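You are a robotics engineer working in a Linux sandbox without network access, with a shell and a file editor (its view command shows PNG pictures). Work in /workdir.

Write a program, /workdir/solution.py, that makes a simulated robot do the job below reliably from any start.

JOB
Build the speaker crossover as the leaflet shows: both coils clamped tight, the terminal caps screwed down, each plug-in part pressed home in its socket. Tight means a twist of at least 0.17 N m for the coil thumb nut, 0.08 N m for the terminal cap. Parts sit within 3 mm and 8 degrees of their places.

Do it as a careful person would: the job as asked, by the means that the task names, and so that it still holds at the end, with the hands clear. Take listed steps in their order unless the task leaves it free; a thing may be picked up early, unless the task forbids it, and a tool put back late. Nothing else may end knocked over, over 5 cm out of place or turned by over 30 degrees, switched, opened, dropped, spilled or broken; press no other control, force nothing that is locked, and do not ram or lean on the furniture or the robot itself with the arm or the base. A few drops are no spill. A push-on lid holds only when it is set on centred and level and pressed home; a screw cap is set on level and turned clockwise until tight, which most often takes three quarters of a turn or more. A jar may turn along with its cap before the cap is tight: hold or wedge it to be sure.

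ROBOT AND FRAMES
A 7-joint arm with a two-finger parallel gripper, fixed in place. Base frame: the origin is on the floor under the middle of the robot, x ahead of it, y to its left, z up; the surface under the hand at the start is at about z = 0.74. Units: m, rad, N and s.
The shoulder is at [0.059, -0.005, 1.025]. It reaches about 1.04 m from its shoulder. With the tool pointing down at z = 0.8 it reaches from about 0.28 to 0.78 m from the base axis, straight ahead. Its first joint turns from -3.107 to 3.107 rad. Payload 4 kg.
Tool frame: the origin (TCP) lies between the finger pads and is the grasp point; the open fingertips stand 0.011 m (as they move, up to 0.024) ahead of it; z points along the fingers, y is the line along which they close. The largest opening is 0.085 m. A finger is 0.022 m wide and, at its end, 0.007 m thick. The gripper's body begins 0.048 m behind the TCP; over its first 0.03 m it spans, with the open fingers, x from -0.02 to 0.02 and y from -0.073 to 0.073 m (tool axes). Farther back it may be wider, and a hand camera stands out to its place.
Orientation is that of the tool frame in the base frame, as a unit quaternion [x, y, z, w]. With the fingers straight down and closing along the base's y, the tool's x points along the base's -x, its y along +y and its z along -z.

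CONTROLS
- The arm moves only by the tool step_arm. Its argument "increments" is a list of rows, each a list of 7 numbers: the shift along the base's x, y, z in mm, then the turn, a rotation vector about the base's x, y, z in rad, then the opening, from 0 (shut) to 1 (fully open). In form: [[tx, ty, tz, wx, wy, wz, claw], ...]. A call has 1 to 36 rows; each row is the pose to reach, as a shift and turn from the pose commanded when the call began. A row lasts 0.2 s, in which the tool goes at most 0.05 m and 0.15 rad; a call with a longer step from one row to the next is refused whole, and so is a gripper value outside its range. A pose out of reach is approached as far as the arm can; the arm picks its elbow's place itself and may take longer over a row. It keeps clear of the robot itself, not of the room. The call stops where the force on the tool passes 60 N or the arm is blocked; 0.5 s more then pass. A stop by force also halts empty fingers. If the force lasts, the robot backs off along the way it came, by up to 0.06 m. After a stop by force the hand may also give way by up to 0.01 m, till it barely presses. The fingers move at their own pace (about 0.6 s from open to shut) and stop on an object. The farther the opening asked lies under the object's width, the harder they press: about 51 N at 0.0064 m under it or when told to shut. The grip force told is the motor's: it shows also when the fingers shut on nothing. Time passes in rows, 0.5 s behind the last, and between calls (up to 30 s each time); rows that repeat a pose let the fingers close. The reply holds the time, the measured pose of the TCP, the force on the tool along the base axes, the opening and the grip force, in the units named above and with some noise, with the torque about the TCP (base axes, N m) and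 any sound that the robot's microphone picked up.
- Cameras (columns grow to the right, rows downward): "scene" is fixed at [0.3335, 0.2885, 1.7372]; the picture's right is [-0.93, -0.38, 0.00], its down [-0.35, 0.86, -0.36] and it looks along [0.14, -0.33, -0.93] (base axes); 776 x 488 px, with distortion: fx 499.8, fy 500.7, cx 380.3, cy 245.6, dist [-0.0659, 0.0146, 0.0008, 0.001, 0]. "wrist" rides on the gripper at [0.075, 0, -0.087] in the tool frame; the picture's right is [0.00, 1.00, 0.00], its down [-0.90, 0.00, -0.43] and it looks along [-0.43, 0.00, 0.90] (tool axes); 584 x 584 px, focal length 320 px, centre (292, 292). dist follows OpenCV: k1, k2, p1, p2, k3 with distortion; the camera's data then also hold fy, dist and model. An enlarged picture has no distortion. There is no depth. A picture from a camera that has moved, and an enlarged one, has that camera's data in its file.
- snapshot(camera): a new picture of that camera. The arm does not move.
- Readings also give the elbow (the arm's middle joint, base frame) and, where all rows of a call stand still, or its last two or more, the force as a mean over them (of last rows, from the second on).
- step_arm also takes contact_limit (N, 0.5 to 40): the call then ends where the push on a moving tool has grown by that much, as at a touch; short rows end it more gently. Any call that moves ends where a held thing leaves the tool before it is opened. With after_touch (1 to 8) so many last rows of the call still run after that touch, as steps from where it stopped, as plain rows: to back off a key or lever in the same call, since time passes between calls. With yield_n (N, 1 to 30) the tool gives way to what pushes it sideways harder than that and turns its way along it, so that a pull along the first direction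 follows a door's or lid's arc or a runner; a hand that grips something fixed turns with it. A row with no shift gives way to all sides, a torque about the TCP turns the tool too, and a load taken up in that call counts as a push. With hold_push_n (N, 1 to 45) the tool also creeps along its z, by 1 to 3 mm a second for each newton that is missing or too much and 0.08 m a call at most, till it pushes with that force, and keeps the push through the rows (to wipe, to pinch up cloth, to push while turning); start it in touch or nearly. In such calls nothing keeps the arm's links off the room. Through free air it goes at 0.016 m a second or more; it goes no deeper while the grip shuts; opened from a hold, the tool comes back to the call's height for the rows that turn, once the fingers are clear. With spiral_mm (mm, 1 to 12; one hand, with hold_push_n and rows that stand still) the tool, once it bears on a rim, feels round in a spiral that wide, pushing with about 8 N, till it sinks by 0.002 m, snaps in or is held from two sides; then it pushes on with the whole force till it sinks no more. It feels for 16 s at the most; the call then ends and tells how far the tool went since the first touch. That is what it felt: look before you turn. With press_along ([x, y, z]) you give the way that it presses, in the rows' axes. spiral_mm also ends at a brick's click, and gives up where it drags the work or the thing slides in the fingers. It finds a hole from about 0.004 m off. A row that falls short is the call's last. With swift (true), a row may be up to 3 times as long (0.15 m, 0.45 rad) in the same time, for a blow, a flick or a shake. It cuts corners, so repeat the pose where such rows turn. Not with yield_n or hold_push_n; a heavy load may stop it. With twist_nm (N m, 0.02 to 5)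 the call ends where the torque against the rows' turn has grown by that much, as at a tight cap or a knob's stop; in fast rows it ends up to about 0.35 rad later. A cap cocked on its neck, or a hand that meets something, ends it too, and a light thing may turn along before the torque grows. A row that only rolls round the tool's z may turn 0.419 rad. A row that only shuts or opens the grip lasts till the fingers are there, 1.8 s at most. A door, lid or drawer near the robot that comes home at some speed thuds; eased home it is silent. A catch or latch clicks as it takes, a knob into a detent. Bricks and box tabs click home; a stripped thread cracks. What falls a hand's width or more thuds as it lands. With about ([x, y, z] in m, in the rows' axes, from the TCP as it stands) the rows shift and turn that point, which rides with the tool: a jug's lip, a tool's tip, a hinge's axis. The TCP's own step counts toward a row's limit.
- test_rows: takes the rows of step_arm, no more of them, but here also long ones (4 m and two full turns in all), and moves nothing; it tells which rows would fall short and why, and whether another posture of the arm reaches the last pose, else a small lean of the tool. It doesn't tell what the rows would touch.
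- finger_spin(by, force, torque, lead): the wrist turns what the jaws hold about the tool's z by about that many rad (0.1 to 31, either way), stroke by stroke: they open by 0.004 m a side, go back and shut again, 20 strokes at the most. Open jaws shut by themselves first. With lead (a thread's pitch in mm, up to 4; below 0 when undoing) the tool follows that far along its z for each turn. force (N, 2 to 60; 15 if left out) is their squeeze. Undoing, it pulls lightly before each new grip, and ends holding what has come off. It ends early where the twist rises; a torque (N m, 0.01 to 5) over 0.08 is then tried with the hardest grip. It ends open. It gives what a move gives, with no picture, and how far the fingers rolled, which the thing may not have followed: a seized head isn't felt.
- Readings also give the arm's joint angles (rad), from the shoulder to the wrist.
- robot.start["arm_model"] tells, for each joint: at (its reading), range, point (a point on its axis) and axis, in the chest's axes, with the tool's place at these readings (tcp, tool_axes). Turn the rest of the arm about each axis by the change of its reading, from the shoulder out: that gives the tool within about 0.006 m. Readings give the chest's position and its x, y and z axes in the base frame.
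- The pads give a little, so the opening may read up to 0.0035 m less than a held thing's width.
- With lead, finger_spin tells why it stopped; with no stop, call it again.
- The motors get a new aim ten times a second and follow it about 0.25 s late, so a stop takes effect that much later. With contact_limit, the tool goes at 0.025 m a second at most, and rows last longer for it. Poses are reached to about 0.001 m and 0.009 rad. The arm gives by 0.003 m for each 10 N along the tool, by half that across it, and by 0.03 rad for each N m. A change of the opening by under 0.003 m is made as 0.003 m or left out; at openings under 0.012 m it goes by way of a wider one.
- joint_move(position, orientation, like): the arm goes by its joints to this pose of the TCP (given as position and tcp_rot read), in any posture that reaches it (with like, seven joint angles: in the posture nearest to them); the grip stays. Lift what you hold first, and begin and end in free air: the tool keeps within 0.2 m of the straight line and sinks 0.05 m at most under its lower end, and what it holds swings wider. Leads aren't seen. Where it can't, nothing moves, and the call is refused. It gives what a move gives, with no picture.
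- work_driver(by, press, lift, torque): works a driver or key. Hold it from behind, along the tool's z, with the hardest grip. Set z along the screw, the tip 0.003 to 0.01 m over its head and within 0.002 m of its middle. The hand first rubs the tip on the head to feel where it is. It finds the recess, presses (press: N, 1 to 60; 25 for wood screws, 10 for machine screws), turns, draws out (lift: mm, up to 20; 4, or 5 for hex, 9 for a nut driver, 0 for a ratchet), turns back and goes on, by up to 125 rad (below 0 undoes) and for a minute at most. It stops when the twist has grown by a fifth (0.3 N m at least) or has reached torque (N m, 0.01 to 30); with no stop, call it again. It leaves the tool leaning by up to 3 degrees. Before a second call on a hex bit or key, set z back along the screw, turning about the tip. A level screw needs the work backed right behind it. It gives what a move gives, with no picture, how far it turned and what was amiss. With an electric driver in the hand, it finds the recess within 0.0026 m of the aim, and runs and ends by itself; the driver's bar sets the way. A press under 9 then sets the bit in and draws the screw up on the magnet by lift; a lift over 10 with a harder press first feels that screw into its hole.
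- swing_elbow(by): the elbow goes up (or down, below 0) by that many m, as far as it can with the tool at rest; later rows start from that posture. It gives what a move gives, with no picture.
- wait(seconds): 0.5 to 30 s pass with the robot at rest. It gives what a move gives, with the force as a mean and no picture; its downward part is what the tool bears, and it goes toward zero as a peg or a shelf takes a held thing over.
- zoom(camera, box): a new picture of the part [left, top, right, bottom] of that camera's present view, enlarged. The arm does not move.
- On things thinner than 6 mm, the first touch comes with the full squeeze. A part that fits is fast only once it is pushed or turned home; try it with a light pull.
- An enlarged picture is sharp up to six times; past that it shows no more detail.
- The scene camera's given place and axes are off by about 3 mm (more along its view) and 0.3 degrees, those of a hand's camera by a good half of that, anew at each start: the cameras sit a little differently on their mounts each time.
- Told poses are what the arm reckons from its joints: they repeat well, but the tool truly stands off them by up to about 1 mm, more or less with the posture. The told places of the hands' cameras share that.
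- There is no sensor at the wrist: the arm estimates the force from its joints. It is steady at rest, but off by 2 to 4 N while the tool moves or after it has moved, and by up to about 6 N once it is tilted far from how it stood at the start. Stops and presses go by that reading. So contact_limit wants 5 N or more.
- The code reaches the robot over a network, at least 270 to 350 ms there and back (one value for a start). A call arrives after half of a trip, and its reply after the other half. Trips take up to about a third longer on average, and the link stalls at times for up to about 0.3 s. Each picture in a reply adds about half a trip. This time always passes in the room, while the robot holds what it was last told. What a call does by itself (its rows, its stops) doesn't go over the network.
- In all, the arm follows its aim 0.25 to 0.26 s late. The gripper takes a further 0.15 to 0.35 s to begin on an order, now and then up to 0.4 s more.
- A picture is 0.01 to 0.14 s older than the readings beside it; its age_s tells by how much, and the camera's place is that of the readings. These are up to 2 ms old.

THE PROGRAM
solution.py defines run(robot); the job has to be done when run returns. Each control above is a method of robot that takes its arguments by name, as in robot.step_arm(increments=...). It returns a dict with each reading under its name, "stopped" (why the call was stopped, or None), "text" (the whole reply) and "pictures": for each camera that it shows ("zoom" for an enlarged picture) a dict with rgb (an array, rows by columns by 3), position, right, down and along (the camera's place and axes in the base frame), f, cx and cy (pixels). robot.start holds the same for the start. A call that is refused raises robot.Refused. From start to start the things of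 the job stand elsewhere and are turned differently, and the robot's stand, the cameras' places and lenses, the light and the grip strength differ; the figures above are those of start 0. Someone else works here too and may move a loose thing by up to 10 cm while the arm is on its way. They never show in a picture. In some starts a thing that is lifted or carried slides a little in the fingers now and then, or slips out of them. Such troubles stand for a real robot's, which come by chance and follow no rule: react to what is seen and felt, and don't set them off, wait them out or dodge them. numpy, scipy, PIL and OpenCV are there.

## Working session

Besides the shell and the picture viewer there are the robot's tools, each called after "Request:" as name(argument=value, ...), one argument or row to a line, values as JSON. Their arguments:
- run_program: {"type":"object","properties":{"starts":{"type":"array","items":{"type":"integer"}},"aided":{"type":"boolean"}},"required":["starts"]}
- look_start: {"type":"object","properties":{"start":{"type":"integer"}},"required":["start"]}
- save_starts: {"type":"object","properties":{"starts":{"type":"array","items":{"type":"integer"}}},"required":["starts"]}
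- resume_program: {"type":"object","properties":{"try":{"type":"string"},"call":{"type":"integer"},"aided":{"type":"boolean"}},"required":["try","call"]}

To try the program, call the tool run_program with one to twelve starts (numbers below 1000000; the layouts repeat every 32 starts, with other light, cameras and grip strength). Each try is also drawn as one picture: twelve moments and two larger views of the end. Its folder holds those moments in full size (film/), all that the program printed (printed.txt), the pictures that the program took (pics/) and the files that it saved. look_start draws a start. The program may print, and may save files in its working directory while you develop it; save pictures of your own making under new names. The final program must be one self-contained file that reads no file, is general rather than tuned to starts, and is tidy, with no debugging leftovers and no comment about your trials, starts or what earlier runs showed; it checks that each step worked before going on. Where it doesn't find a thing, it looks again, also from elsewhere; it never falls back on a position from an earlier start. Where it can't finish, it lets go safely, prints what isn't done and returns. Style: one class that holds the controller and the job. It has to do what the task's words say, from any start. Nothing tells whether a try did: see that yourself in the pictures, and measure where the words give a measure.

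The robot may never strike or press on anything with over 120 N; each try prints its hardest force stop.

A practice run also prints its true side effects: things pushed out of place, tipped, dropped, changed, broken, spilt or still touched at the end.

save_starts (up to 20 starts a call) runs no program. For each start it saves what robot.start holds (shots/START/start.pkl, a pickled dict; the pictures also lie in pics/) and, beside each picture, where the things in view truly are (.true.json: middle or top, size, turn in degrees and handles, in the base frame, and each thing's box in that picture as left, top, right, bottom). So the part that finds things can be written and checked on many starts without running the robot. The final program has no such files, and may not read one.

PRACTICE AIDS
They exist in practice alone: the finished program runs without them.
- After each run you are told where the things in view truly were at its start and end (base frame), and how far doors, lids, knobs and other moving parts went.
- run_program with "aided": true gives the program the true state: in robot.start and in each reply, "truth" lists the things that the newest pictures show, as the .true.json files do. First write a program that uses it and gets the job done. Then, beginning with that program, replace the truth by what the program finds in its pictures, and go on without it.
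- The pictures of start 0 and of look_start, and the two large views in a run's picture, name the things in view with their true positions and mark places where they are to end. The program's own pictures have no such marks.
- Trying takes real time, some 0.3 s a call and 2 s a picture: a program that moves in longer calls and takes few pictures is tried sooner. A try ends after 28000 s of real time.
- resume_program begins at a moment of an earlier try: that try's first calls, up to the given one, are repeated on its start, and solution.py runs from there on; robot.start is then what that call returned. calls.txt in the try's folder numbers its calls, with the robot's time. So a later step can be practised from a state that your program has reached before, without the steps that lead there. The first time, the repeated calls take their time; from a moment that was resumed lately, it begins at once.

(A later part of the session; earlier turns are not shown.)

```bash
cd /workdir && wc -l src/* && cat mk.sh && cat src/a_base.py
```

```text
  241 src/a_base.py
  416 src/b_vision.py
  199 src/c_plan.py
  274 src/d_arm.py
  289 src/e_job.py
 1419 total
#!/bin/bash
# mk.sh [dev [python list of KIT indices]]
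cd /workdir; cat src/a_base.py src/b_vision.py src/c_plan.py src/d_arm.py src/e_job.py > solution.py
if [ "$1" = dev ]; then sed "s/^#ONLY#/ONLY = ${2:-None}/" dev_wrap.py >> solution.py; fi
python -m py_compile solution.py && wc -l solution.py
"""Builds the speaker crossover: coils, clamp discs, thumb nuts, terminal caps and plug-in parts.

Lengths are in mm. Places are in the job frame: its origin lies on the table under the middle of the
circuit board, x runs to the right along the board, y towards the leaflet and z up. Poses are 4 x 4 matrices.
"""
from collections import namedtuple
from contextlib import suppress
from functools import cache
from itertools import product

import cv2
import numpy as np
from scipy.optimize import least_squares, linear_sum_assignment
from scipy.spatial.transform import Rotation

# ---------------------------------------------------------------- the kit

TABLE_HEIGHT = 740.0
MAT_TOP, FOAM_TOP, BOARD_TOP, POST_SEAT, SOCKET_TOP, BORE_LEVEL = 9.0, 19.0, 21.0, 28.7, 30.0, 28.8
MAT = (-350, 350, -225, 115)
BORDER = (-372, 372, -247, 137)
BOARD = (-125, 125, -82, 82)
FOAMS = [(160, 330, y - 18, y + 18) for y in (15, -65, -145)]
PIN_LENGTH = 8.0
FUSE_LIP = (0.6, 3.0)  # how far it stands out, and its height
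NUT_COLLAR = (6.5, 3.0)  # its radius and height, under the knurled head
STUD_TOPS = {(-80, 32): 65, (-8, 32): 61}
POST_TOPS = {(52, 42): 40, (98, 42): 40}
TORQUES = {'nut': 0.25, 'cap': 0.14}
SQUEEZE = 6.5  # how far under a part's width the fingers are told to shut
RELEASE = 4.0  # how far over it they open between mounted parts

# Ranges of (red, blue, brightness) tones against the grey mat, and how softly each range ends.
COLOURS = {
    'red': [((0.5, -0.3, -3), (3, 0.15, 3), (0.1, 0.08, 1))],
    'orange': [((0.38, -3, -3), (1.0, -0.28, 3), (0.06, 0.08, 1)), ((0.25, -0.4, 0.08), (0.6, -0.14, 3), (0.05, 0.04, 0.08))],
    'yellow': [((0.05, -3, -3), (0.42, -0.62, 3), (0.06, 0.1, 1)), ((-0.12, -3, 0.1), (0.25, -0.24, 3), (0.05, 0.06, 0.1))],
    'green': [((-3, -3, -3), (-0.48, -0.42, 3), (0.08, 0.08, 1))],
    'blue': [((-0.6, 0.25, -3), (0.0, 3, 3), (0.1, 0.1, 1))],
    'white': [((-0.08, -0.2, 0.08), (0.16, 0.06, 3), (0.05, 0.05, 0.25))],
    'grey': [((0.015, -0.14, -0.6), (0.16, 0.05, 0.27), (0.03, 0.04, 0.15))],
    'black': [((-0.03, -0.14, -3), (0.17, 0.12, -0.33), (0.04, 0.05, 0.22))],
    'coil': [((-0.02, -0.2, -3), (0.4, 0.08, -0.5), (0.05, 0.05, 0.3)), ((0.36, -3, -3), (3, -0.2, 3), (0.06, 0.08, 1))],
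}

# kind: coil, disc, nut, cap or plug. size: of the body, as it stands in its place. place: of its foot's middle.
Spec = namedtuple('Spec', 'name kind colour size round pitch place')
KIT = [
    Spec('large coil', 'coil', 'coil', (52, 52, 26), True, 0, (-80, 32, BOARD_TOP)),
    Spec('small coil', 'coil', 'coil', (38, 38, 22), True, 0, (-8, 32, BOARD_TOP)),
    Spec("large coil's disc", 'disc', 'white', (30, 30, 8), True, 0, (-80, 32, BOARD_TOP + 26)),
    Spec("small coil's disc", 'disc', 'white', (30, 30, 8), True, 0, (-8, 32, BOARD_TOP + 22)),
    Spec("large coil's thumb nut", 'nut', 'yellow', (22, 22, 12), True, 0, (-80, 32, BOARD_TOP + 34)),
    Spec("small coil's thumb nut", 'nut', 'yellow', (22, 22, 12), True, 0, (-8, 32, BOARD_TOP + 30)),
    Spec('red terminal cap', 'cap', 'red', (18, 18, 18), True, 0, (52, 42, POST_SEAT)),
    Spec('black terminal cap', 'cap', 'black', (18, 18, 18), True, 0, (98, 42, POST_SEAT)),
    Spec('white resistor', 'plug', 'white', (26, 11, 24), False, 15, (48, -16, SOCKET_TOP)),
    Spec('grey resistor', 'plug', 'grey', (26, 11, 24), False, 15, (48, -54, SOCKET_TOP)),
    Spec('relay', 'plug', 'orange', (28, 13, 25), False, 20, (92, -16, SOCKET_TOP)),
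    Spec('fuse', 'plug', 'red', (30, 10, 22), False, 16, (92, -54, SOCKET_TOP)),
    Spec('film capacitor', 'plug', 'yellow', (31, 15, 25), False, 22, (2, -40, SOCKET_TOP)),
    Spec('midrange capacitor', 'plug', 'green', (18, 18, 30), True, 7.5, (-44, -40, SOCKET_TOP)),
    Spec('bass capacitor', 'plug', 'blue', (25, 25, 40), True, 10, (-88, -40, SOCKET_TOP)),
]

View = namedtuple('View', 'rgb matrix eye')


# ---------------------------------------------------------------- geometry

def pose(position=(0, 0, 0), rotvec=(0, 0, 0)):
    matrix = np.eye(4)
    matrix[:3, :3] = Rotation.from_rotvec(rotvec).as_matrix()
    matrix[:3, 3] = position
    return matrix


def shift(x=0.0, y=0.0, z=0.0):
    return pose((x, y, z))


def turn(axis, degrees):
    return pose(rotvec=np.radians(degrees) * np.eye(3)['xyz'.index(axis)])


def carry(matrix, points):
    """The points, given in a pose's own frame, in the frame around it."""
    return np.asarray(points, float) @ matrix[:3, :3].T + matrix[:3, 3]


def placed(matrix, position):
    """The same orientation at another position."""
    matrix = matrix.copy()
    matrix[:3, 3] = position
    return matrix


def rotvec_of(matrix):
    return Rotation.from_matrix(matrix[:3, :3]).as_rotvec()


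def wrap(degrees, period=360):
    return (degrees + period / 2) % period - period / 2


def bearing(vector):
    return np.degrees(np.arctan2(vector[1], vector[0]))


def inside(rectangle, x, y, margin=0.0):
    left, right, front, back = rectangle
    return (x > left - margin) & (x < right + margin) & (y > front - margin) & (y < back + margin)


inv = np.linalg.inv
DOWN = turn('y', 180)


def lean_and_yaw(tool):
    """Splits a tool pose into its lean from straight down (a level rotation vector) and its yaw."""
    axis = np.cross((0, 0, -1), tool[:3, 2])
    sine = np.linalg.norm(axis)
    lean = axis * np.arctan2(sine, -tool[2, 2]) / max(sine, 1e-9)
    return lean, bearing((pose(rotvec=-lean) @ tool @ DOWN)[:3, 0])


def tool_pose(position, yaw, lean=(0, 0, 0)):
    return pose(position, lean) @ turn('z', yaw) @ DOWN


# ---------------------------------------------------------------- pictures

def camera_pose(picture):
    camera = np.eye(4)
    camera[:3, :3] = np.transpose([picture['right'], picture['down'], picture['along']])
    camera[:3, 3] = np.asarray(picture['position']) * 1000
    return camera


def make_view(picture, camera):
    lens = np.array([[picture['f'], 0, picture['cx'] - 0.5],
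                     [0, picture.get('fy', picture['f']), picture['cy'] - 0.5], [0, 0, 1]])
    rgb = np.ascontiguousarray(picture['rgb'])
    if 'dist' in picture:
        rgb = cv2.undistort(rgb, lens, np.asarray(picture['dist'], float))
    return View(rgb, lens @ inv(camera)[:3], camera[:3, 3])


def project(view, points):
    rays = np.asarray(points, float) @ view.matrix[:, :3].T + view.matrix[:, 3]
    return rays[..., :2] / np.maximum(rays[..., 2:], 1.0)


def unproject(view, pixels, level):
    pixels = np.asarray(pixels, float)
    rays = np.concatenate([pixels, np.ones_like(pixels[..., :1])], -1) @ inv(view.matrix[:, :3]).T
    return view.eye + rays * (level - view.eye[2]) / np.minimum(rays[..., 2:], -1e-6)


def sample(image, pixels):
    """The image at these pixels (an array of rows by columns by 2); 0 outside."""
    return cv2.remap(image, pixels.astype(np.float32), None, cv2.INTER_LINEAR)


def top_view(view, xs, ys, level):
    x, y = np.meshgrid(xs, ys)
    return sample(view.rgb, project(view, np.stack([x, y, np.full_like(x, level)], -1))).astype(np.float32)


def blur(image, sigma):
    return cv2.GaussianBlur(image, (0, 0), sigma)


def ramp(value, low, high):
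    return np.clip((value - low) / (high - low), 0, 1)


def tones(rgb):
    """Red and blue against green, and the brightness, all as logarithms."""
    red, green, blue = np.moveaxis(np.log(np.asarray(rgb, np.float32) + 8), -1, 0)
    return np.stack([red - green, blue - green, (red + green + blue) / 3], -1)


def find_mat(views):
    """The job frame, roughly, from views in the base frame: by the green board and border and the pink foam."""
    step = 5.0
    xs, ys = np.arange(-300, 1400, step), np.arange(-950, 950, step)
    green = pink = 0
    for view in views:
        red, blue, _ = np.moveaxis(tones(top_view(view, xs, ys, TABLE_HEIGHT + 14)), -1, 0)
        green = np.maximum(green, ramp(-red, 0.15, 0.3) * ramp(-blue, -0.02, 0.1))
        pink = np.maximum(pink, ramp(red, 0.1, 0.2) * ramp(blue, -0.22, -0.1))
    seen = np.dstack([green, pink]).astype(np.float32)
    grid = np.arange(-450, 451, step)

    def match(yaw):
        x, y, _ = np.moveaxis(carry(turn('z', -yaw), np.dstack([*np.meshgrid(grid, grid), 0 * np.outer(grid, grid)])), -1, 0)
        board, mat = inside(BOARD, x, y, -7), inside(MAT, x, y)
        foam = sum(inside(strip, x, y) for strip in FOAMS)
        wanted = np.dstack([board + 0.5 * (inside(BORDER, x, y) & ~mat), 2.0 * foam])
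        template = wanted - 0.5 * (mat[..., None] & (wanted == 0))
        _, best, _, (column, row) = cv2.minMaxLoc(cv2.matchTemplate(seen, template.astype(np.float32), cv2.TM_CCORR))
        middle = len(grid) // 2
        return best / wanted.sum(), yaw, (xs[column + middle], ys[row + middle], TABLE_HEIGHT)

    yaw = max(map(match, range(-180, 180, 6)))[1]
    score, yaw, position = max(map(match, yaw + np.arange(-4, 4.1, 0.5)))
    return score, shift(*position) @ turn('z', yaw)


def bores_of(spec):
    return [(spec.place[0] + side * spec.pitch / 2, spec.place[1], BORE_LEVEL) for side in (-1, 1)]


def find_bores(view, bores, reach):
    """Those of the bores that this view shows, and their pixels; their pattern is sought up to `reach` from its place."""
    step = 0.25
    xs, ys = np.arange(-135, 135, step), np.arange(-90, 20, step)
    light = blur(top_view(view, xs, ys, BORE_LEVEL).mean(2), 1.0)
    ring = cv2.circle(np.zeros((29, 29), np.uint8), (14, 14), 14, 1)
    around = cv2.erode(blur(light, 1.5), ring)
    dark = (around - blur(light, 2.0)) / (around + 8)
    spots = []
    for row, column in np.argwhere((dark == cv2.dilate(dark, np.ones((15, 15)))) & (dark > 0.3)):
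        weight = np.maximum((around[row, column] + light[row, column]) / 2 - light[row - 7:row + 8, column - 7:column + 8], 0)
        if weight.shape == (15, 15):
            offset = np.array([weight.sum(0), weight.sum(1)]) @ np.arange(-7, 8) / weight.sum()
            spots.append((xs[column] + step * offset[0], ys[row] + step * offset[1], BORE_LEVEL))
    spots = np.reshape(spots, (-1, 3))
    best_gaps, best_score = None, min(4, 0.8 * len(bores))
    for yaw in np.arange(-0.2, 0.21, 0.04) * reach:
        offsets = spots[None] - carry(turn('z', yaw), bores)[:, None]
        for offset in offsets[np.linalg.norm(offsets, axis=-1) < reach]:
            gaps = np.linalg.norm(offsets - offset, axis=-1)
            score = np.maximum(1 - (gaps.min(1) / 3) ** 2, 0).sum()
            if score > best_score:
                best_gaps, best_score = gaps, score
    if best_gaps is None:
        return [], []
    matched = best_gaps.min(1) < 3
    return bores[matched], project(view, spots[best_gaps.argmin(1)[matched]])
```

```bash
cd /workdir && cat src/d_arm.py
```

```text
class Trouble(Exception):
    """A step did not work out."""


class Crossover:
    """The controller and the job."""

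    def __init__(self, robot):
        self.robot = robot
        self.reading = robot.start
        self.width = 85.0
        self.lag = np.eye(4)  # the commanded pose in the frame of the measured one
        self.frame = np.eye(4)
        self.camera = inv(self.hand) @ camera_pose(robot.start['pictures']['wrist'])
        self.camera_error = np.eye(4)
        self.leaflet = Solid(shift(0, 160, 0) @ turn('x', -15) @ shift(0, 50, 135), (280, 50, 135), 0)
        self.white = None
        self.loose = {}  # the poses of the parts that lie about, by spec
        self.mounted = []
        self.carried = None  # the spec of the part last taken up
        self.held = None  # its pose in the tool frame, while it is held
        self.surveys = 0
        self.doubted = []  # (spec, point) where a closer look showed no such part
        self.barred = []  # tool poses that did not work out

    # ------------------------------------------------------------ moving

    @property
    def hand(self):
        """The measured pose of the tool."""
        rotvec = Rotation.from_quat(self.reading['tcp_rot']).as_rotvec()
        return inv(self.frame) @ pose(np.array(self.reading['position']) * 1000, rotvec)

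    @property
    def aim(self):
        """The commanded pose of the tool, from which rows count."""
        return self.hand @ self.lag

    @property
    def shoulder(self):
        return carry(inv(self.frame), (60, 0, 1025))

    def solids(self, without=None):
        """All that the hand has to keep clear of."""
        loose = [(spec, part) for spec, part in self.loose.items() if spec != without]
        return (fixtures() + SURROUNDINGS + [self.leaflet] + [body_of(spec, part, 1.5) for spec, part in loose]
                + [pins_of(spec, part) for spec, part in loose if spec.pitch]
                + [body_of(spec, seat_of(spec)) for spec in self.mounted if spec != without])

    def rows(self, path):
        """The rows that lead through the poses of the path."""
        axes, start, rows, last = self.frame[:3, :3], self.aim, [], np.zeros(3)
        for tool in path:
            rotvec = rotvec_of(tool @ inv(start))
            other_way = rotvec * (1 - 2 * np.pi / max(np.linalg.norm(rotvec), 1e-9))
            last = min(rotvec, other_way, key=lambda option: np.linalg.norm(option - last))
            rows.append([*map(float, axes @ (tool - start)[:3, 3]), *map(float, axes @ last), self.width / 85])
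        return rows

    def command(self, control, **arguments):
        """Uses a control that leaves the arm at rest where it ends."""
        self.reading, self.lag = control(**arguments), np.eye(4)
        return self.reading['stopped']

    def follow(self, path, **options):
        """Runs a path of small steps; tells why it ended early, if it did."""
        while path:
            rows = self.rows(path[:36])
            count = next((index for index, row in enumerate(rows) if np.linalg.norm(row[3:6]) > 3), len(rows))
            if self.command(self.robot.step_arm, increments=rows[:count], **options):
                return self.reading['stopped']
            lag, path = inv(self.hand) @ path[count - 1], path[count:]
            if np.linalg.norm(lag[:3, 3]) > 15 or np.linalg.norm(rotvec_of(lag)) > 0.1:
                return 'out of reach'
            self.lag = lag
        return None

    def glide(self, path):
        """Runs a path through free air and lets the arm settle, so that its reading tells the commanded pose."""
        stopped = self.follow(path + path[-1:] * 3)
        gap = max(np.linalg.norm(self.lag[:3, 3]), 150 * np.linalg.norm(rotvec_of(self.lag)))
        kept = 0.5 / max(gap, 1)
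        self.lag = pose(kept * self.lag[:3, 3], kept * rotvec_of(self.lag))
        return stopped

    def move(self, goal, stride=40):
        return self.glide(between(self.aim, goal, stride))

    def in_reach(self, path):
        picks = np.unique(np.linspace(0, len(path) - 1, 36).round().astype(int))
        rows = self.rows(path)
        try:
            return 'would fall short' not in self.robot.test_rows(increments=[rows[index] for index in picks])
        except self.robot.Refused:
            return False

    def wrist_roll(self, tool):
        """The last joint's angle in this pose, roughly, in degrees; its stops lie near 180 either way."""
        return wrap(lean_and_yaw(tool)[1] - bearing(tool[:3, 3] - 309.5 * tool[:3, 2] - self.shoulder) - 180)

    def routes(self, goal, level):
        """Paths to the goal by way of a safe level, the likeliest first."""
        start = self.aim
        joints = np.degrees(self.reading['joint angles'])
        roll = joints[6] - joints[4] * np.cos(np.radians(joints[5]))
        roll += wrap(self.wrist_roll(start) - roll)
        rolled = roll + wrap(lean_and_yaw(goal)[1] - lean_and_yaw(start)[1])
        rolled += wrap(self.wrist_roll(goal) - rolled)
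        extra_turns = sorted((0, -360, 360), key=lambda extra: abs(rolled + extra) + 0.07 * abs(extra))[:2]
        first, last = (placed(tool, (*tool[:2, 3], max(tool[2, 3], level))) for tool in (start, goal))
        middle = np.array([*(self.shoulder[:2] + (0, 480)), level + 40])
        # A lean to one side decides which way round the wrist swings where it is stretched out.
        for (early, late), extra in product(((0, 0), (0.4, 0), (-0.4, 0), (0, 0.4), (0, -0.4)), extra_turns):
            up, over = (placed(pose(rotvec=(0, sway / 2, 0)) @ tool, tool[:3, 3]) for tool, sway in ((first, early), (last, late)))
            if early == late:
                yield between(start, up, 40) + between(up, over, 45, extra) + between(over, goal, 30)
            before, after = (tool_pose(middle, lean_and_yaw(tool)[1], (0, sway, 0)) for tool, sway in ((start, early), (goal, late)))
            yield (between(start, up, 40) + between(up, before, 45) + between(before, after, 45, extra)
                   + between(after, over, 45) + between(over, goal, 30))

    def travel(self, goal, then=()):
        """Goes to a pose in free air, on a route from whose end the poses `then` are in reach too."""
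        onward = [step for before, after in zip([goal, *then], then) for step in between(before, after, 40)]
        level = 105 if self.held is None else 130 if self.carried.pitch else 118
        for fresh_posture in (False, True):
            if fresh_posture:
                self.unwind(goal)
            for path in self.routes(goal, level):
                gaps = clearance([self.hand] + path, self.width, [self.leaflet])
                if gaps.min() > min(gaps[0], gaps[-1], 12) - 2 and self.in_reach(path + onward):
                    if stopped := self.glide(path):
                        raise Trouble(stopped)
                    return
        self.barred.append(goal)
        raise Trouble('no route for the arm')

    def unwind(self, goal):
        """Takes the plain posture, high over the table, with the wrist rolled for this goal."""
        self.move(shift(z=max(170 - self.hand[2, 3], 0)) @ self.aim)
        for roll, height in product((np.clip(self.wrist_roll(goal), -140, 140), 0), (220, 340)):
            tool = self.frame @ tool_pose((*(self.shoulder[:2] + (0, 450)), height), roll + 270)
            like = [np.radians(bearing(self.frame[:3, 1])), 0.3, 0, 1.6, 0, 1.25, np.radians(roll)]
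            with suppress(self.robot.Refused):
                self.command(self.robot.joint_move, position=(tool[:3, 3] / 1000).tolist(), like=[*map(float, like)],
                             orientation=Rotation.from_matrix(tool[:3, :3]).as_quat().tolist())
                return

    def effort(self, tool):
        """A cost for choosing between poses: awkwardness, lean, the turn that it takes to get there, past failures."""
        strain, roll = arm_strain(tool, self.shoulder), self.wrist_roll(tool)
        if strain > 0.9:
            return np.inf
        failures = sum(np.linalg.norm((tool - other)[:3, 3]) < 60 and np.linalg.norm((tool - other)[:3, :3]) < 0.45
                       for other in self.barred)
        return (strain + np.radians(lean_of(tool)) + abs(roll - self.wrist_roll(self.hand)) / 200
                + 0.5 * ramp(abs(roll), 150, 180) + 2 * failures)

    def easiest(self, tools, width, room, without=None, costs=0):
        """The index of the easiest of these poses among those that leave the hand so much room."""
        costs = np.array([self.effort(tool) for tool in tools]) + costs
        order = np.argsort(costs)[:np.isfinite(costs).sum()]
        for first in range(0, len(order), 40):
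            some = order[first:first + 40]
            roomy = clearance(np.array(tools)[some], width, self.solids(without)) > room
            if roomy.any():
                return some[roomy.argmax()]
        raise Trouble('no room for the hand')

    def set_fingers(self, width):
        self.width = float(np.clip(width, 0, 85))
        self.follow([self.aim])

    def feel_way(self, goal, force, slowly=0):
        """Goes towards the goal until something is touched, the last stretch of this length very slowly."""
        start = self.aim
        way = (goal - start)[:3, 3]
        near = shift(*-way * min(slowly / np.linalg.norm(way), 1)) @ goal
        stopped = self.follow(between(start, near, 4) + between(near, goal, 1), contact_limit=force)
        if stopped:
            self.lag = inv(self.hand) @ placed(goal, start[:3, 3] + way * ((self.hand - start)[:3, 3] @ way) / (way @ way))
        return stopped

    def back_off(self, length):
        self.move(backed_off(self.aim, length), stride=15)

    # ------------------------------------------------------------ looking

    def view_of(self, picture):
        return make_view(picture, inv(self.frame) @ camera_pose(picture) @ self.camera_error)

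    def crop(self, tool, point, radius):
        """The square of the hand camera's picture that holds a ball round the point, or None if it is behind."""
        lens = self.robot.start['pictures']['wrist']
        x, y, depth = carry(inv(tool @ self.camera), point)
        if depth < 30:
            return None
        column, row = lens['cx'] + lens['f'] * x / depth, lens['cy'] + lens['f'] * y / depth
        half = max(lens['f'] * radius * np.linalg.norm((x, y, depth)) / depth ** 2, 48)
        return np.array([column - half, row - half, column + half, row + half])

    def take_picture(self, point, radius):
        box = np.clip(self.crop(self.hand, point, radius), 0, 584).round().astype(int)
        return self.robot.zoom(camera='wrist', box=box.tolist())['pictures']['zoom']

    def look(self, point, radius, offset, rolls=None):
        """A picture of the ball round the point, taken from about that offset, with no finger in the way."""
        point = np.asarray(point, float)
        outward = np.append((point - self.shoulder)[:2], 0)
        outward /= np.linalg.norm(outward)
        yaws = [bearing(outward) + 180 + roll for roll in rolls or range(-165, 166, 30)]
        yaws += [] if rolls else [lean_and_yaw(self.hand)[1]]
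        tools, costs = [], []
        for back in (0, -40, 40, 80, 120, 170, 220):
            for lean in np.radians([0, 12, 24, 36, -12]):
                for yaw in yaws:
                    tool = tool_pose((0, 0, 0), yaw, lean * np.cross(outward, (0, 0, 1)))
                    tool[:3, 3] = point + offset - back * outward - carry(tool, self.camera[:3, 3])
                    box = self.crop(tool, point, radius)
                    if box is not None:
                        tools.append(tool)
                        costs.append(abs(back) / 50 + max(-box[:2].min(), box[2] - 584, box[3] - 345, 0) / 15)
        self.width = 85.0
        self.travel(tools[self.easiest(tools, self.width, 12, costs=costs)])
        return self.take_picture(point, radius)

    def locate_board(self):
        """Finds the job frame with both cameras, moving the arm aside if it hides too much."""
        pictures, home = list(self.robot.start['pictures'].values()), self.hand
        for angle in (40, -40, 0, None):
            score, frame = find_mat([make_view(picture, camera_pose(picture)) for picture in pictures])
            if score > 0.4:
                self.frame = frame
                return
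            if angle is not None:
                self.move(turn('z', angle - bearing(home[:3, 3])) @ home)
                pictures += [self.robot.snapshot(camera=name)['pictures'][name] for name in ('scene', 'wrist')]
        raise Trouble('the board was not found')

    def calibrate(self, known):
        """Fits the board's pose and the hand camera's true mount to the free sockets' bores, seen from several sides.
        Once they are known, one look tells whether the board has been shifted."""
        rough, mount, seen = self.frame, self.camera_error, []
        bores = np.vstack([bores_of(spec) for spec in KIT if spec.pitch and spec not in self.mounted])
        spread = (5, 5, 0.05, 1, *[0.01] * 6) if known else (30, 30, 0.7, 5, 2, 2, 2, 1.2, 1.2, 1.2)

        def residuals(values):
            self.frame = rough @ pose(values[:3], (0, 0, values[3] / 100))
            self.camera_error = mount @ pose(values[4:7], values[7:] / 300)
            errors = [values / spread * 0.4]
            for picture, points, pixels in seen:
                view = self.view_of(picture)
                scale = np.linalg.norm(points - view.eye, axis=1, keepdims=True) / picture['f']
                errors.append(((project(view, points) - pixels) * scale).ravel())
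            return np.concatenate(errors)

        values = np.zeros(10)
        sign = -1 if self.wrist_roll(self.hand) > 0 else 1
        for count, roll in enumerate((-150, -60, 30, 120, 150, -20, -110, 75)):
            middle = bores.mean(0) + (np.ptp(bores[:, 0]) * 0.3 * (-1) ** count * (count > 0), 0, 0)
            height = 230 if count == 0 else 160
            picture = self.look(middle, 0.47 * height, (0, 0, height), None if known and not count else [sign * roll])
            points, pixels = find_bores(self.view_of(picture), bores, 12 if known or seen else 30)
            if len(points):
                seen.append((picture, points, pixels))
                if known and len(seen) == 1 and np.median(np.hypot(*residuals(values)[10:].reshape(-1, 2).T)) < 0.8:
                    return
                values = least_squares(residuals, values, loss='soft_l1', f_scale=0.3).x
                if np.median(np.abs(residuals(values)[10:])) < 0.4 and len(seen) >= 4:
                    return
        self.frame = rough
        if not known:
            raise Trouble('the sockets were not found')
```

```bash
cd /workdir && cat src/e_job.py
```

```text
    # ------------------------------------------------------------ finding the parts

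    def survey(self):
        """Looks the whole table over for the parts that are not yet mounted, each time from other places."""
        aside = np.array([(0, 0), (45, 35), (-45, -25), (40, -35), (-40, 40)][self.surveys % 5])
        self.surveys += 1
        views = []
        for row, y in enumerate((-180, -20, 140)):
            for x in (-300, -100, 100, 300)[::(-1) ** row]:
                with suppress(Trouble):
                    views.append(self.view_of(self.look((*((x, y) + aside), 10), 140, (0, -20, 310))))
        if len(views) < 6:
            raise Trouble('the table cannot be looked over')
        if self.white is None:
            self.white = find_white(views)
            score, edge = find_leaflet(views, self.white)
            if score > 0.4:
                self.leaflet = Solid(edge @ turn('x', -33) @ shift(0, 47, 150), (215, 50, 153), 0)
        taken = fixtures() + [body_of(spec, seat_of(spec), 3) for spec in self.mounted]

        def trust(spec, point):
            if distance(self.leaflet, point) < 0 or point[2] > 25 and min(distance(solid, point) for solid in taken) < 3:
                return 0
            doubts = sum(colour == spec.colour and np.linalg.norm(point - other) < 15 for colour, other in self.doubted)
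            return 0.5 ** (doubts + (abs(point[0]) > 390))

        self.loose = find_parts(views, [spec for spec in KIT if spec not in self.mounted], self.white, trust)

    def inspect(self, spec):
        """Looks closely at a loose part from two sides, from its ends if it lies, and gives its pose."""
        middle, axis = self.loose[spec][:3, 3], self.loose[spec][:3, 2]
        side = carry(turn('z', bearing(axis) if abs(axis[2]) < 0.8 else 0), (60, 0, 0))
        views = [self.view_of(self.look(middle, 0.6 * max(spec.size) + 18, sign * side + (0, -15, 165))) for sign in (1, -1)]
        part = fit_loose(spec, middle, views, self.white)
        if min(judge(spec, part, [view], self.white) for view in views) < 0.2:
            self.doubted.append((spec.colour, middle))
            del self.loose[spec]
            raise Trouble('it is not where it was seen')
        self.loose[spec] = part
        return part

    # ------------------------------------------------------------ taking and setting down

    def choose_grip(self, spec, part, detour):
        """The best grip on a loose part: (tool pose, opening, width held, whether it can be mounted from it).
        Other grips serve to set the part down in a better way; `detour` is what that costs."""
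        solids, flat = self.solids(without=spec), laid_flat(spec, part) is not None
        options = []
        for holds in holds_of(spec):
            sample_hold = holds.tools[holds.costs.argmin()]
            tool = part @ sample_hold
            if lean_of(tool) > MOST_LEAN or abs(tool[2, 1]) > 0.6:
                continue
            cost = self.effort(tool) + 2 * abs(tool[2, 1])
            rest_cost, down = best_rest(spec, sample_hold)
            options.append((cost + rest_cost + detour, holds, resting(spec, down), False))
            if flat and holds.width == spec.size[0] and holds.pitch in ((-30, -35, -40) if spec.pitch else (0,)):
                seats = seats_of(spec)[::1 if spec.pitch else 3]
                options += [(cost + self.effort(seat @ sample_hold), holds, seat, True) for seat in seats]

        def tightness(tools, widths, around, least):
            gaps = np.min([clearance(tools, width, around) for width in widths], 0)
            return np.where(gaps < least, np.inf, 0.5 * ramp(-gaps, -3.5, -1) + 3 * np.maximum(1 - gaps, 0))

        best_cost, best = 50, None
        for cost, holds, end, direct in sorted(options, key=lambda option: option[0]):
            if cost > best_cost:
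                break
            around = solids if direct else [block((-900, 900, -900, 900), MAT_TOP - 4)]
            costs = cost + holds.costs + tightness(end @ holds.tools, (holds.width, holds.width + RELEASE), around, 1)
            hopeful = np.flatnonzero(costs < best_cost)
            for play, extra in ((14, 0), (6, 0.4)) if len(hopeful) else ():
                tools = part @ holds.tools[hopeful]
                totals = costs[hopeful] + extra + tightness(tools, (holds.width, holds.width + play), solids, -0.7 * (not direct) + direct)
                if totals.min() < best_cost:
                    best_cost, best = totals.min(), (tools[totals.argmin()], holds.width + play, holds.width, direct)
        if best_cost > detour + 4.5:
            for tool, width, cost in pinches_of(spec, part):
                cost += detour + 3.5 + self.effort(tool)
                if cost < best_cost and (cost := cost + tightness([tool], (width, width + 6), solids, -0.7)[0]) < best_cost:
                    best_cost, best = cost, (tool, width + 6, width, False)
        if best is None:
            raise Trouble('the fingers cannot get at it')
        return best

    def pick(self, spec, detour):
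        """Takes the part up; tells whether it can be mounted as it is held."""
        part = self.inspect(spec)
        tool, self.width, width, direct = self.choose_grip(spec, part, detour)
        self.travel(backed_off(tool, 32), then=[tool])
        self.feel_way(tool)
        if np.linalg.norm((self.hand - tool)[:3, 3]) > 2.5:
            self.barred.append(tool)
            raise Trouble('the fingers met something')
        hand = self.hand
        self.set_fingers(width - SQUEEZE)
        if not -3 < self.reading['width'] * 1000 - width < 2.5:
            self.barred.append(tool)
            self.set_fingers(width + 12)
            raise Trouble('the fingers missed it')
        self.held = inv(hand) @ part
        self.held[1, 3] = 0
        del self.loose[spec]
        self.back_off(35)
        self.check_grip()
        return direct

    def is_holding(self):
        return self.held is not None and self.reading['width'] * 1000 > self.width + 2

    def check_grip(self):
        if not self.is_holding():
            raise Trouble('it slipped out of the fingers')

    def look_at_held(self, spec):
        """Sees how the part sits in the fingers now."""
        self.check_grip()
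        expected = self.hand @ self.held
        view = self.view_of(self.take_picture(expected[:3, 3], 0.6 * max(spec.size) + 16))
        self.held = inv(self.hand) @ fit_held(spec, expected, self.hand, view, self.white)

    def release(self, play):
        self.set_fingers(self.reading['width'] * 1000 + play)
        self.held = None

    def set_down(self, spec):
        """Lays the held part on a free spot of the mat, turned so that it is easy to take for mounting."""
        rest = resting(spec, best_rest(spec, inv(self.held))[1])
        solids = self.solids()
        spots = np.mgrid[-290:291:36, -180:81:26, 0:1].reshape(3, -1).T
        room = np.min([distance(solid, spots + (0, 0, MAT_TOP + 5)) for solid in solids[2:]], 0) - max(spec.size) / 2
        parts, costs = [], []
        for spot, gap in zip(spots[room > 18], room[room > 18]):
            for part in shift(*spot) @ spins('z', range(0, 360, 30)) @ rest:
                cost = np.linalg.norm(spot[:2] - self.hand[:2, 3]) / 600 + ramp(-gap, -45, -18)
                if abs(part[2, 2]) < 0.5:
                    again = tool_pose(part[:3, 3] + (0, 0, 14), bearing(part[:3, 2]), np.cross((0, 0, 0.96), part[:3, 2]))
                    cost += min(self.effort(again), 9) + 5 * (clearance([again], 45, solids[2:])[0] < 8)
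                parts.append(part)
                costs.append(cost)
        tools = [part @ inv(self.held) for part in parts]
        index = self.easiest([shift(z=8) @ tool for tool in tools], self.width + 20, 0, costs=costs)
        self.travel(shift(z=25) @ tools[index], then=[tools[index]])
        self.check_grip()
        self.feel_way(shift(z=-3) @ tools[index], 7)
        self.release(12)
        self.loose[spec] = parts[index]
        self.back_off(35)

    # ------------------------------------------------------------ mounting

    def mount(self, spec):
        """Threads the held part onto its stud or post, or its pins into their socket, and keeps hold of it."""
        place = spec.place[:2]
        entry = PIN_LENGTH if spec.pitch else (STUD_TOPS | POST_TOPS)[place] - spec.place[2]
        width, seats = self.width + SQUEEZE + RELEASE, seats_of(spec)
        seat = seats[self.easiest(seats @ inv(self.held), width, 0.5, without=spec)]

        def aim(height):
            return shift(z=height) @ seat @ inv(self.held)

        def height_left():
            return (self.hand @ self.held - seat)[2, 3]

        self.travel(aim(entry + 14), then=[aim(0)])
        for _ in range(3):
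            self.look_at_held(spec)
            if clearance([aim(0)], width, self.solids())[0] < -0.5 or lean_of(aim(0)) > (50 if spec.pitch else 6):
                raise Trouble('it has slid in the fingers')
            for height in (7, 4.5, 2.5):
                self.move(aim(entry + height), stride=8)
            self.feel_way(aim(-1.5), 8)
            self.check_grip()
            if spec.pitch or height_left() > entry - 2.5:
                self.follow([self.hand] * 5, hold_push_n=25 if spec.pitch else 10, spiral_mm=4, press_along=[0, 0, -1])
                self.feel_way(shift(z=-2) @ self.hand, 6)
                self.check_grip()
            if height_left() < (2.5 if spec.kind in ('coil', 'disc') else entry - 2.2):
                self.mounted.append(spec)
                return
            self.move(shift(z=entry + 12 - height_left()) @ self.hand, stride=8)
        raise Trouble('it does not go on')

    def feel_top(self, spec):
        """Touches the part in its place with the shut fingers; tells how far it stands higher than it should."""
        beside = 16 if spec.place[:2] in STUD_TOPS else 0
        top = np.add(spec.place, (0, 0, spec.size[2] + finger_tip(0)))
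        tools = [tool_pose(top, yaw) @ shift(x=beside) for yaw in range(0, 360, 30)]
        tool = tools[self.easiest([shift(z=2) @ tool for tool in tools], 0, 1)]
        self.width = 0.0
        self.travel(shift(z=18) @ tool, then=[tool])
        self.feel_way(shift(z=-5) @ tool, 7)
        return (self.hand - tool)[2, 3]

    def screw_down(self, spec):
        """Turns the nut or cap between the fingers until it is tight; tells whether it got so."""
        self.held = None
        for _ in range(6):
            self.command(self.robot.finger_spin, by=20, force=20, torque=TORQUES[spec.kind], lead=1)
            self.width = self.reading['width'] * 1000
            if 'torque asked for' in (self.reading['stopped'] or ''):
                return True
        return False

    def fasten(self, spec):
        """Screws or presses the mounted part home, and feels that it sits at its height."""
        done = spec.kind not in TORQUES
        if self.held is not None:
            if done:
                self.release(RELEASE)
            else:
                done = self.screw_down(spec)
            self.back_off(45)
        for force in (40, 45, None):
            proud = self.feel_top(spec)
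            if done and -3 < proud < 1.2:
                self.back_off(20)
                return
            if not -3 < proud < (6.5 if spec.pitch else 12) or force is None:
                break
            if spec.pitch:
                self.follow([self.hand] * 10, hold_push_n=force)
            self.back_off(25)
            if spec.kind in TORQUES:
                self.width = spec.size[0] + 10.0
                height = spec.size[2] + proud - 8.5 + finger_tip(spec.size[0])
                tool = placed(self.hand, np.add(spec.place, (0, 0, height)))
                self.move(shift(z=20) @ tool, stride=8)
                self.feel_way(tool)
                done = self.screw_down(spec)
                self.back_off(25)
        if proud < -3 or spec.pitch and proud > 6.5:
            self.mounted.remove(spec)
        raise Trouble(f'it stands {proud:.1f} mm off its height')

    # ------------------------------------------------------------ the job

    def bring(self, spec):
        """Fetches the part and mounts it; one that lies awkwardly is first set down in a better way."""
        if spec not in self.loose:
            self.survey()
        if spec not in self.loose:
            raise Trouble('it was not found')
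        for detour in (4, 8, 12, 12):
            if self.pick(spec, detour):
                return self.mount(spec)
            self.set_down(spec)
        raise Trouble('it cannot be turned the right way')

    def free_hand(self, spec):
        """After trouble: gets the hand clear and empty."""
        self.back_off(max(100 - self.hand[2, 3], 5))
        if self.is_holding():
            self.look_at_held(spec)
            self.set_down(spec)
        self.held = None

    def install(self, spec):
        for attempt in range(10):
            try:
                if attempt:
                    self.free_hand(spec)
                if spec not in self.mounted:
                    self.bring(spec)
                self.fasten(spec)
                return True
            except Trouble as trouble:
                print(f'{spec.name}: {trouble}')
        return False

    def build(self):
        left = list(KIT)
        try:
            self.locate_board()
            self.calibrate()
            while left and self.install(left[0]):
                left.pop(0)
            if left:
                self.free_hand(left[0])
        except (Trouble, self.robot.Refused) as trouble:
            print(trouble)
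        self.width = 85.0
        self.back_off(max(200 - self.hand[2, 3], 5))
        print('Not done: ' + ', '.join(spec.name for spec in left) if left else 'The crossover is built.')


def run(robot):
    Crossover(robot).build()
```

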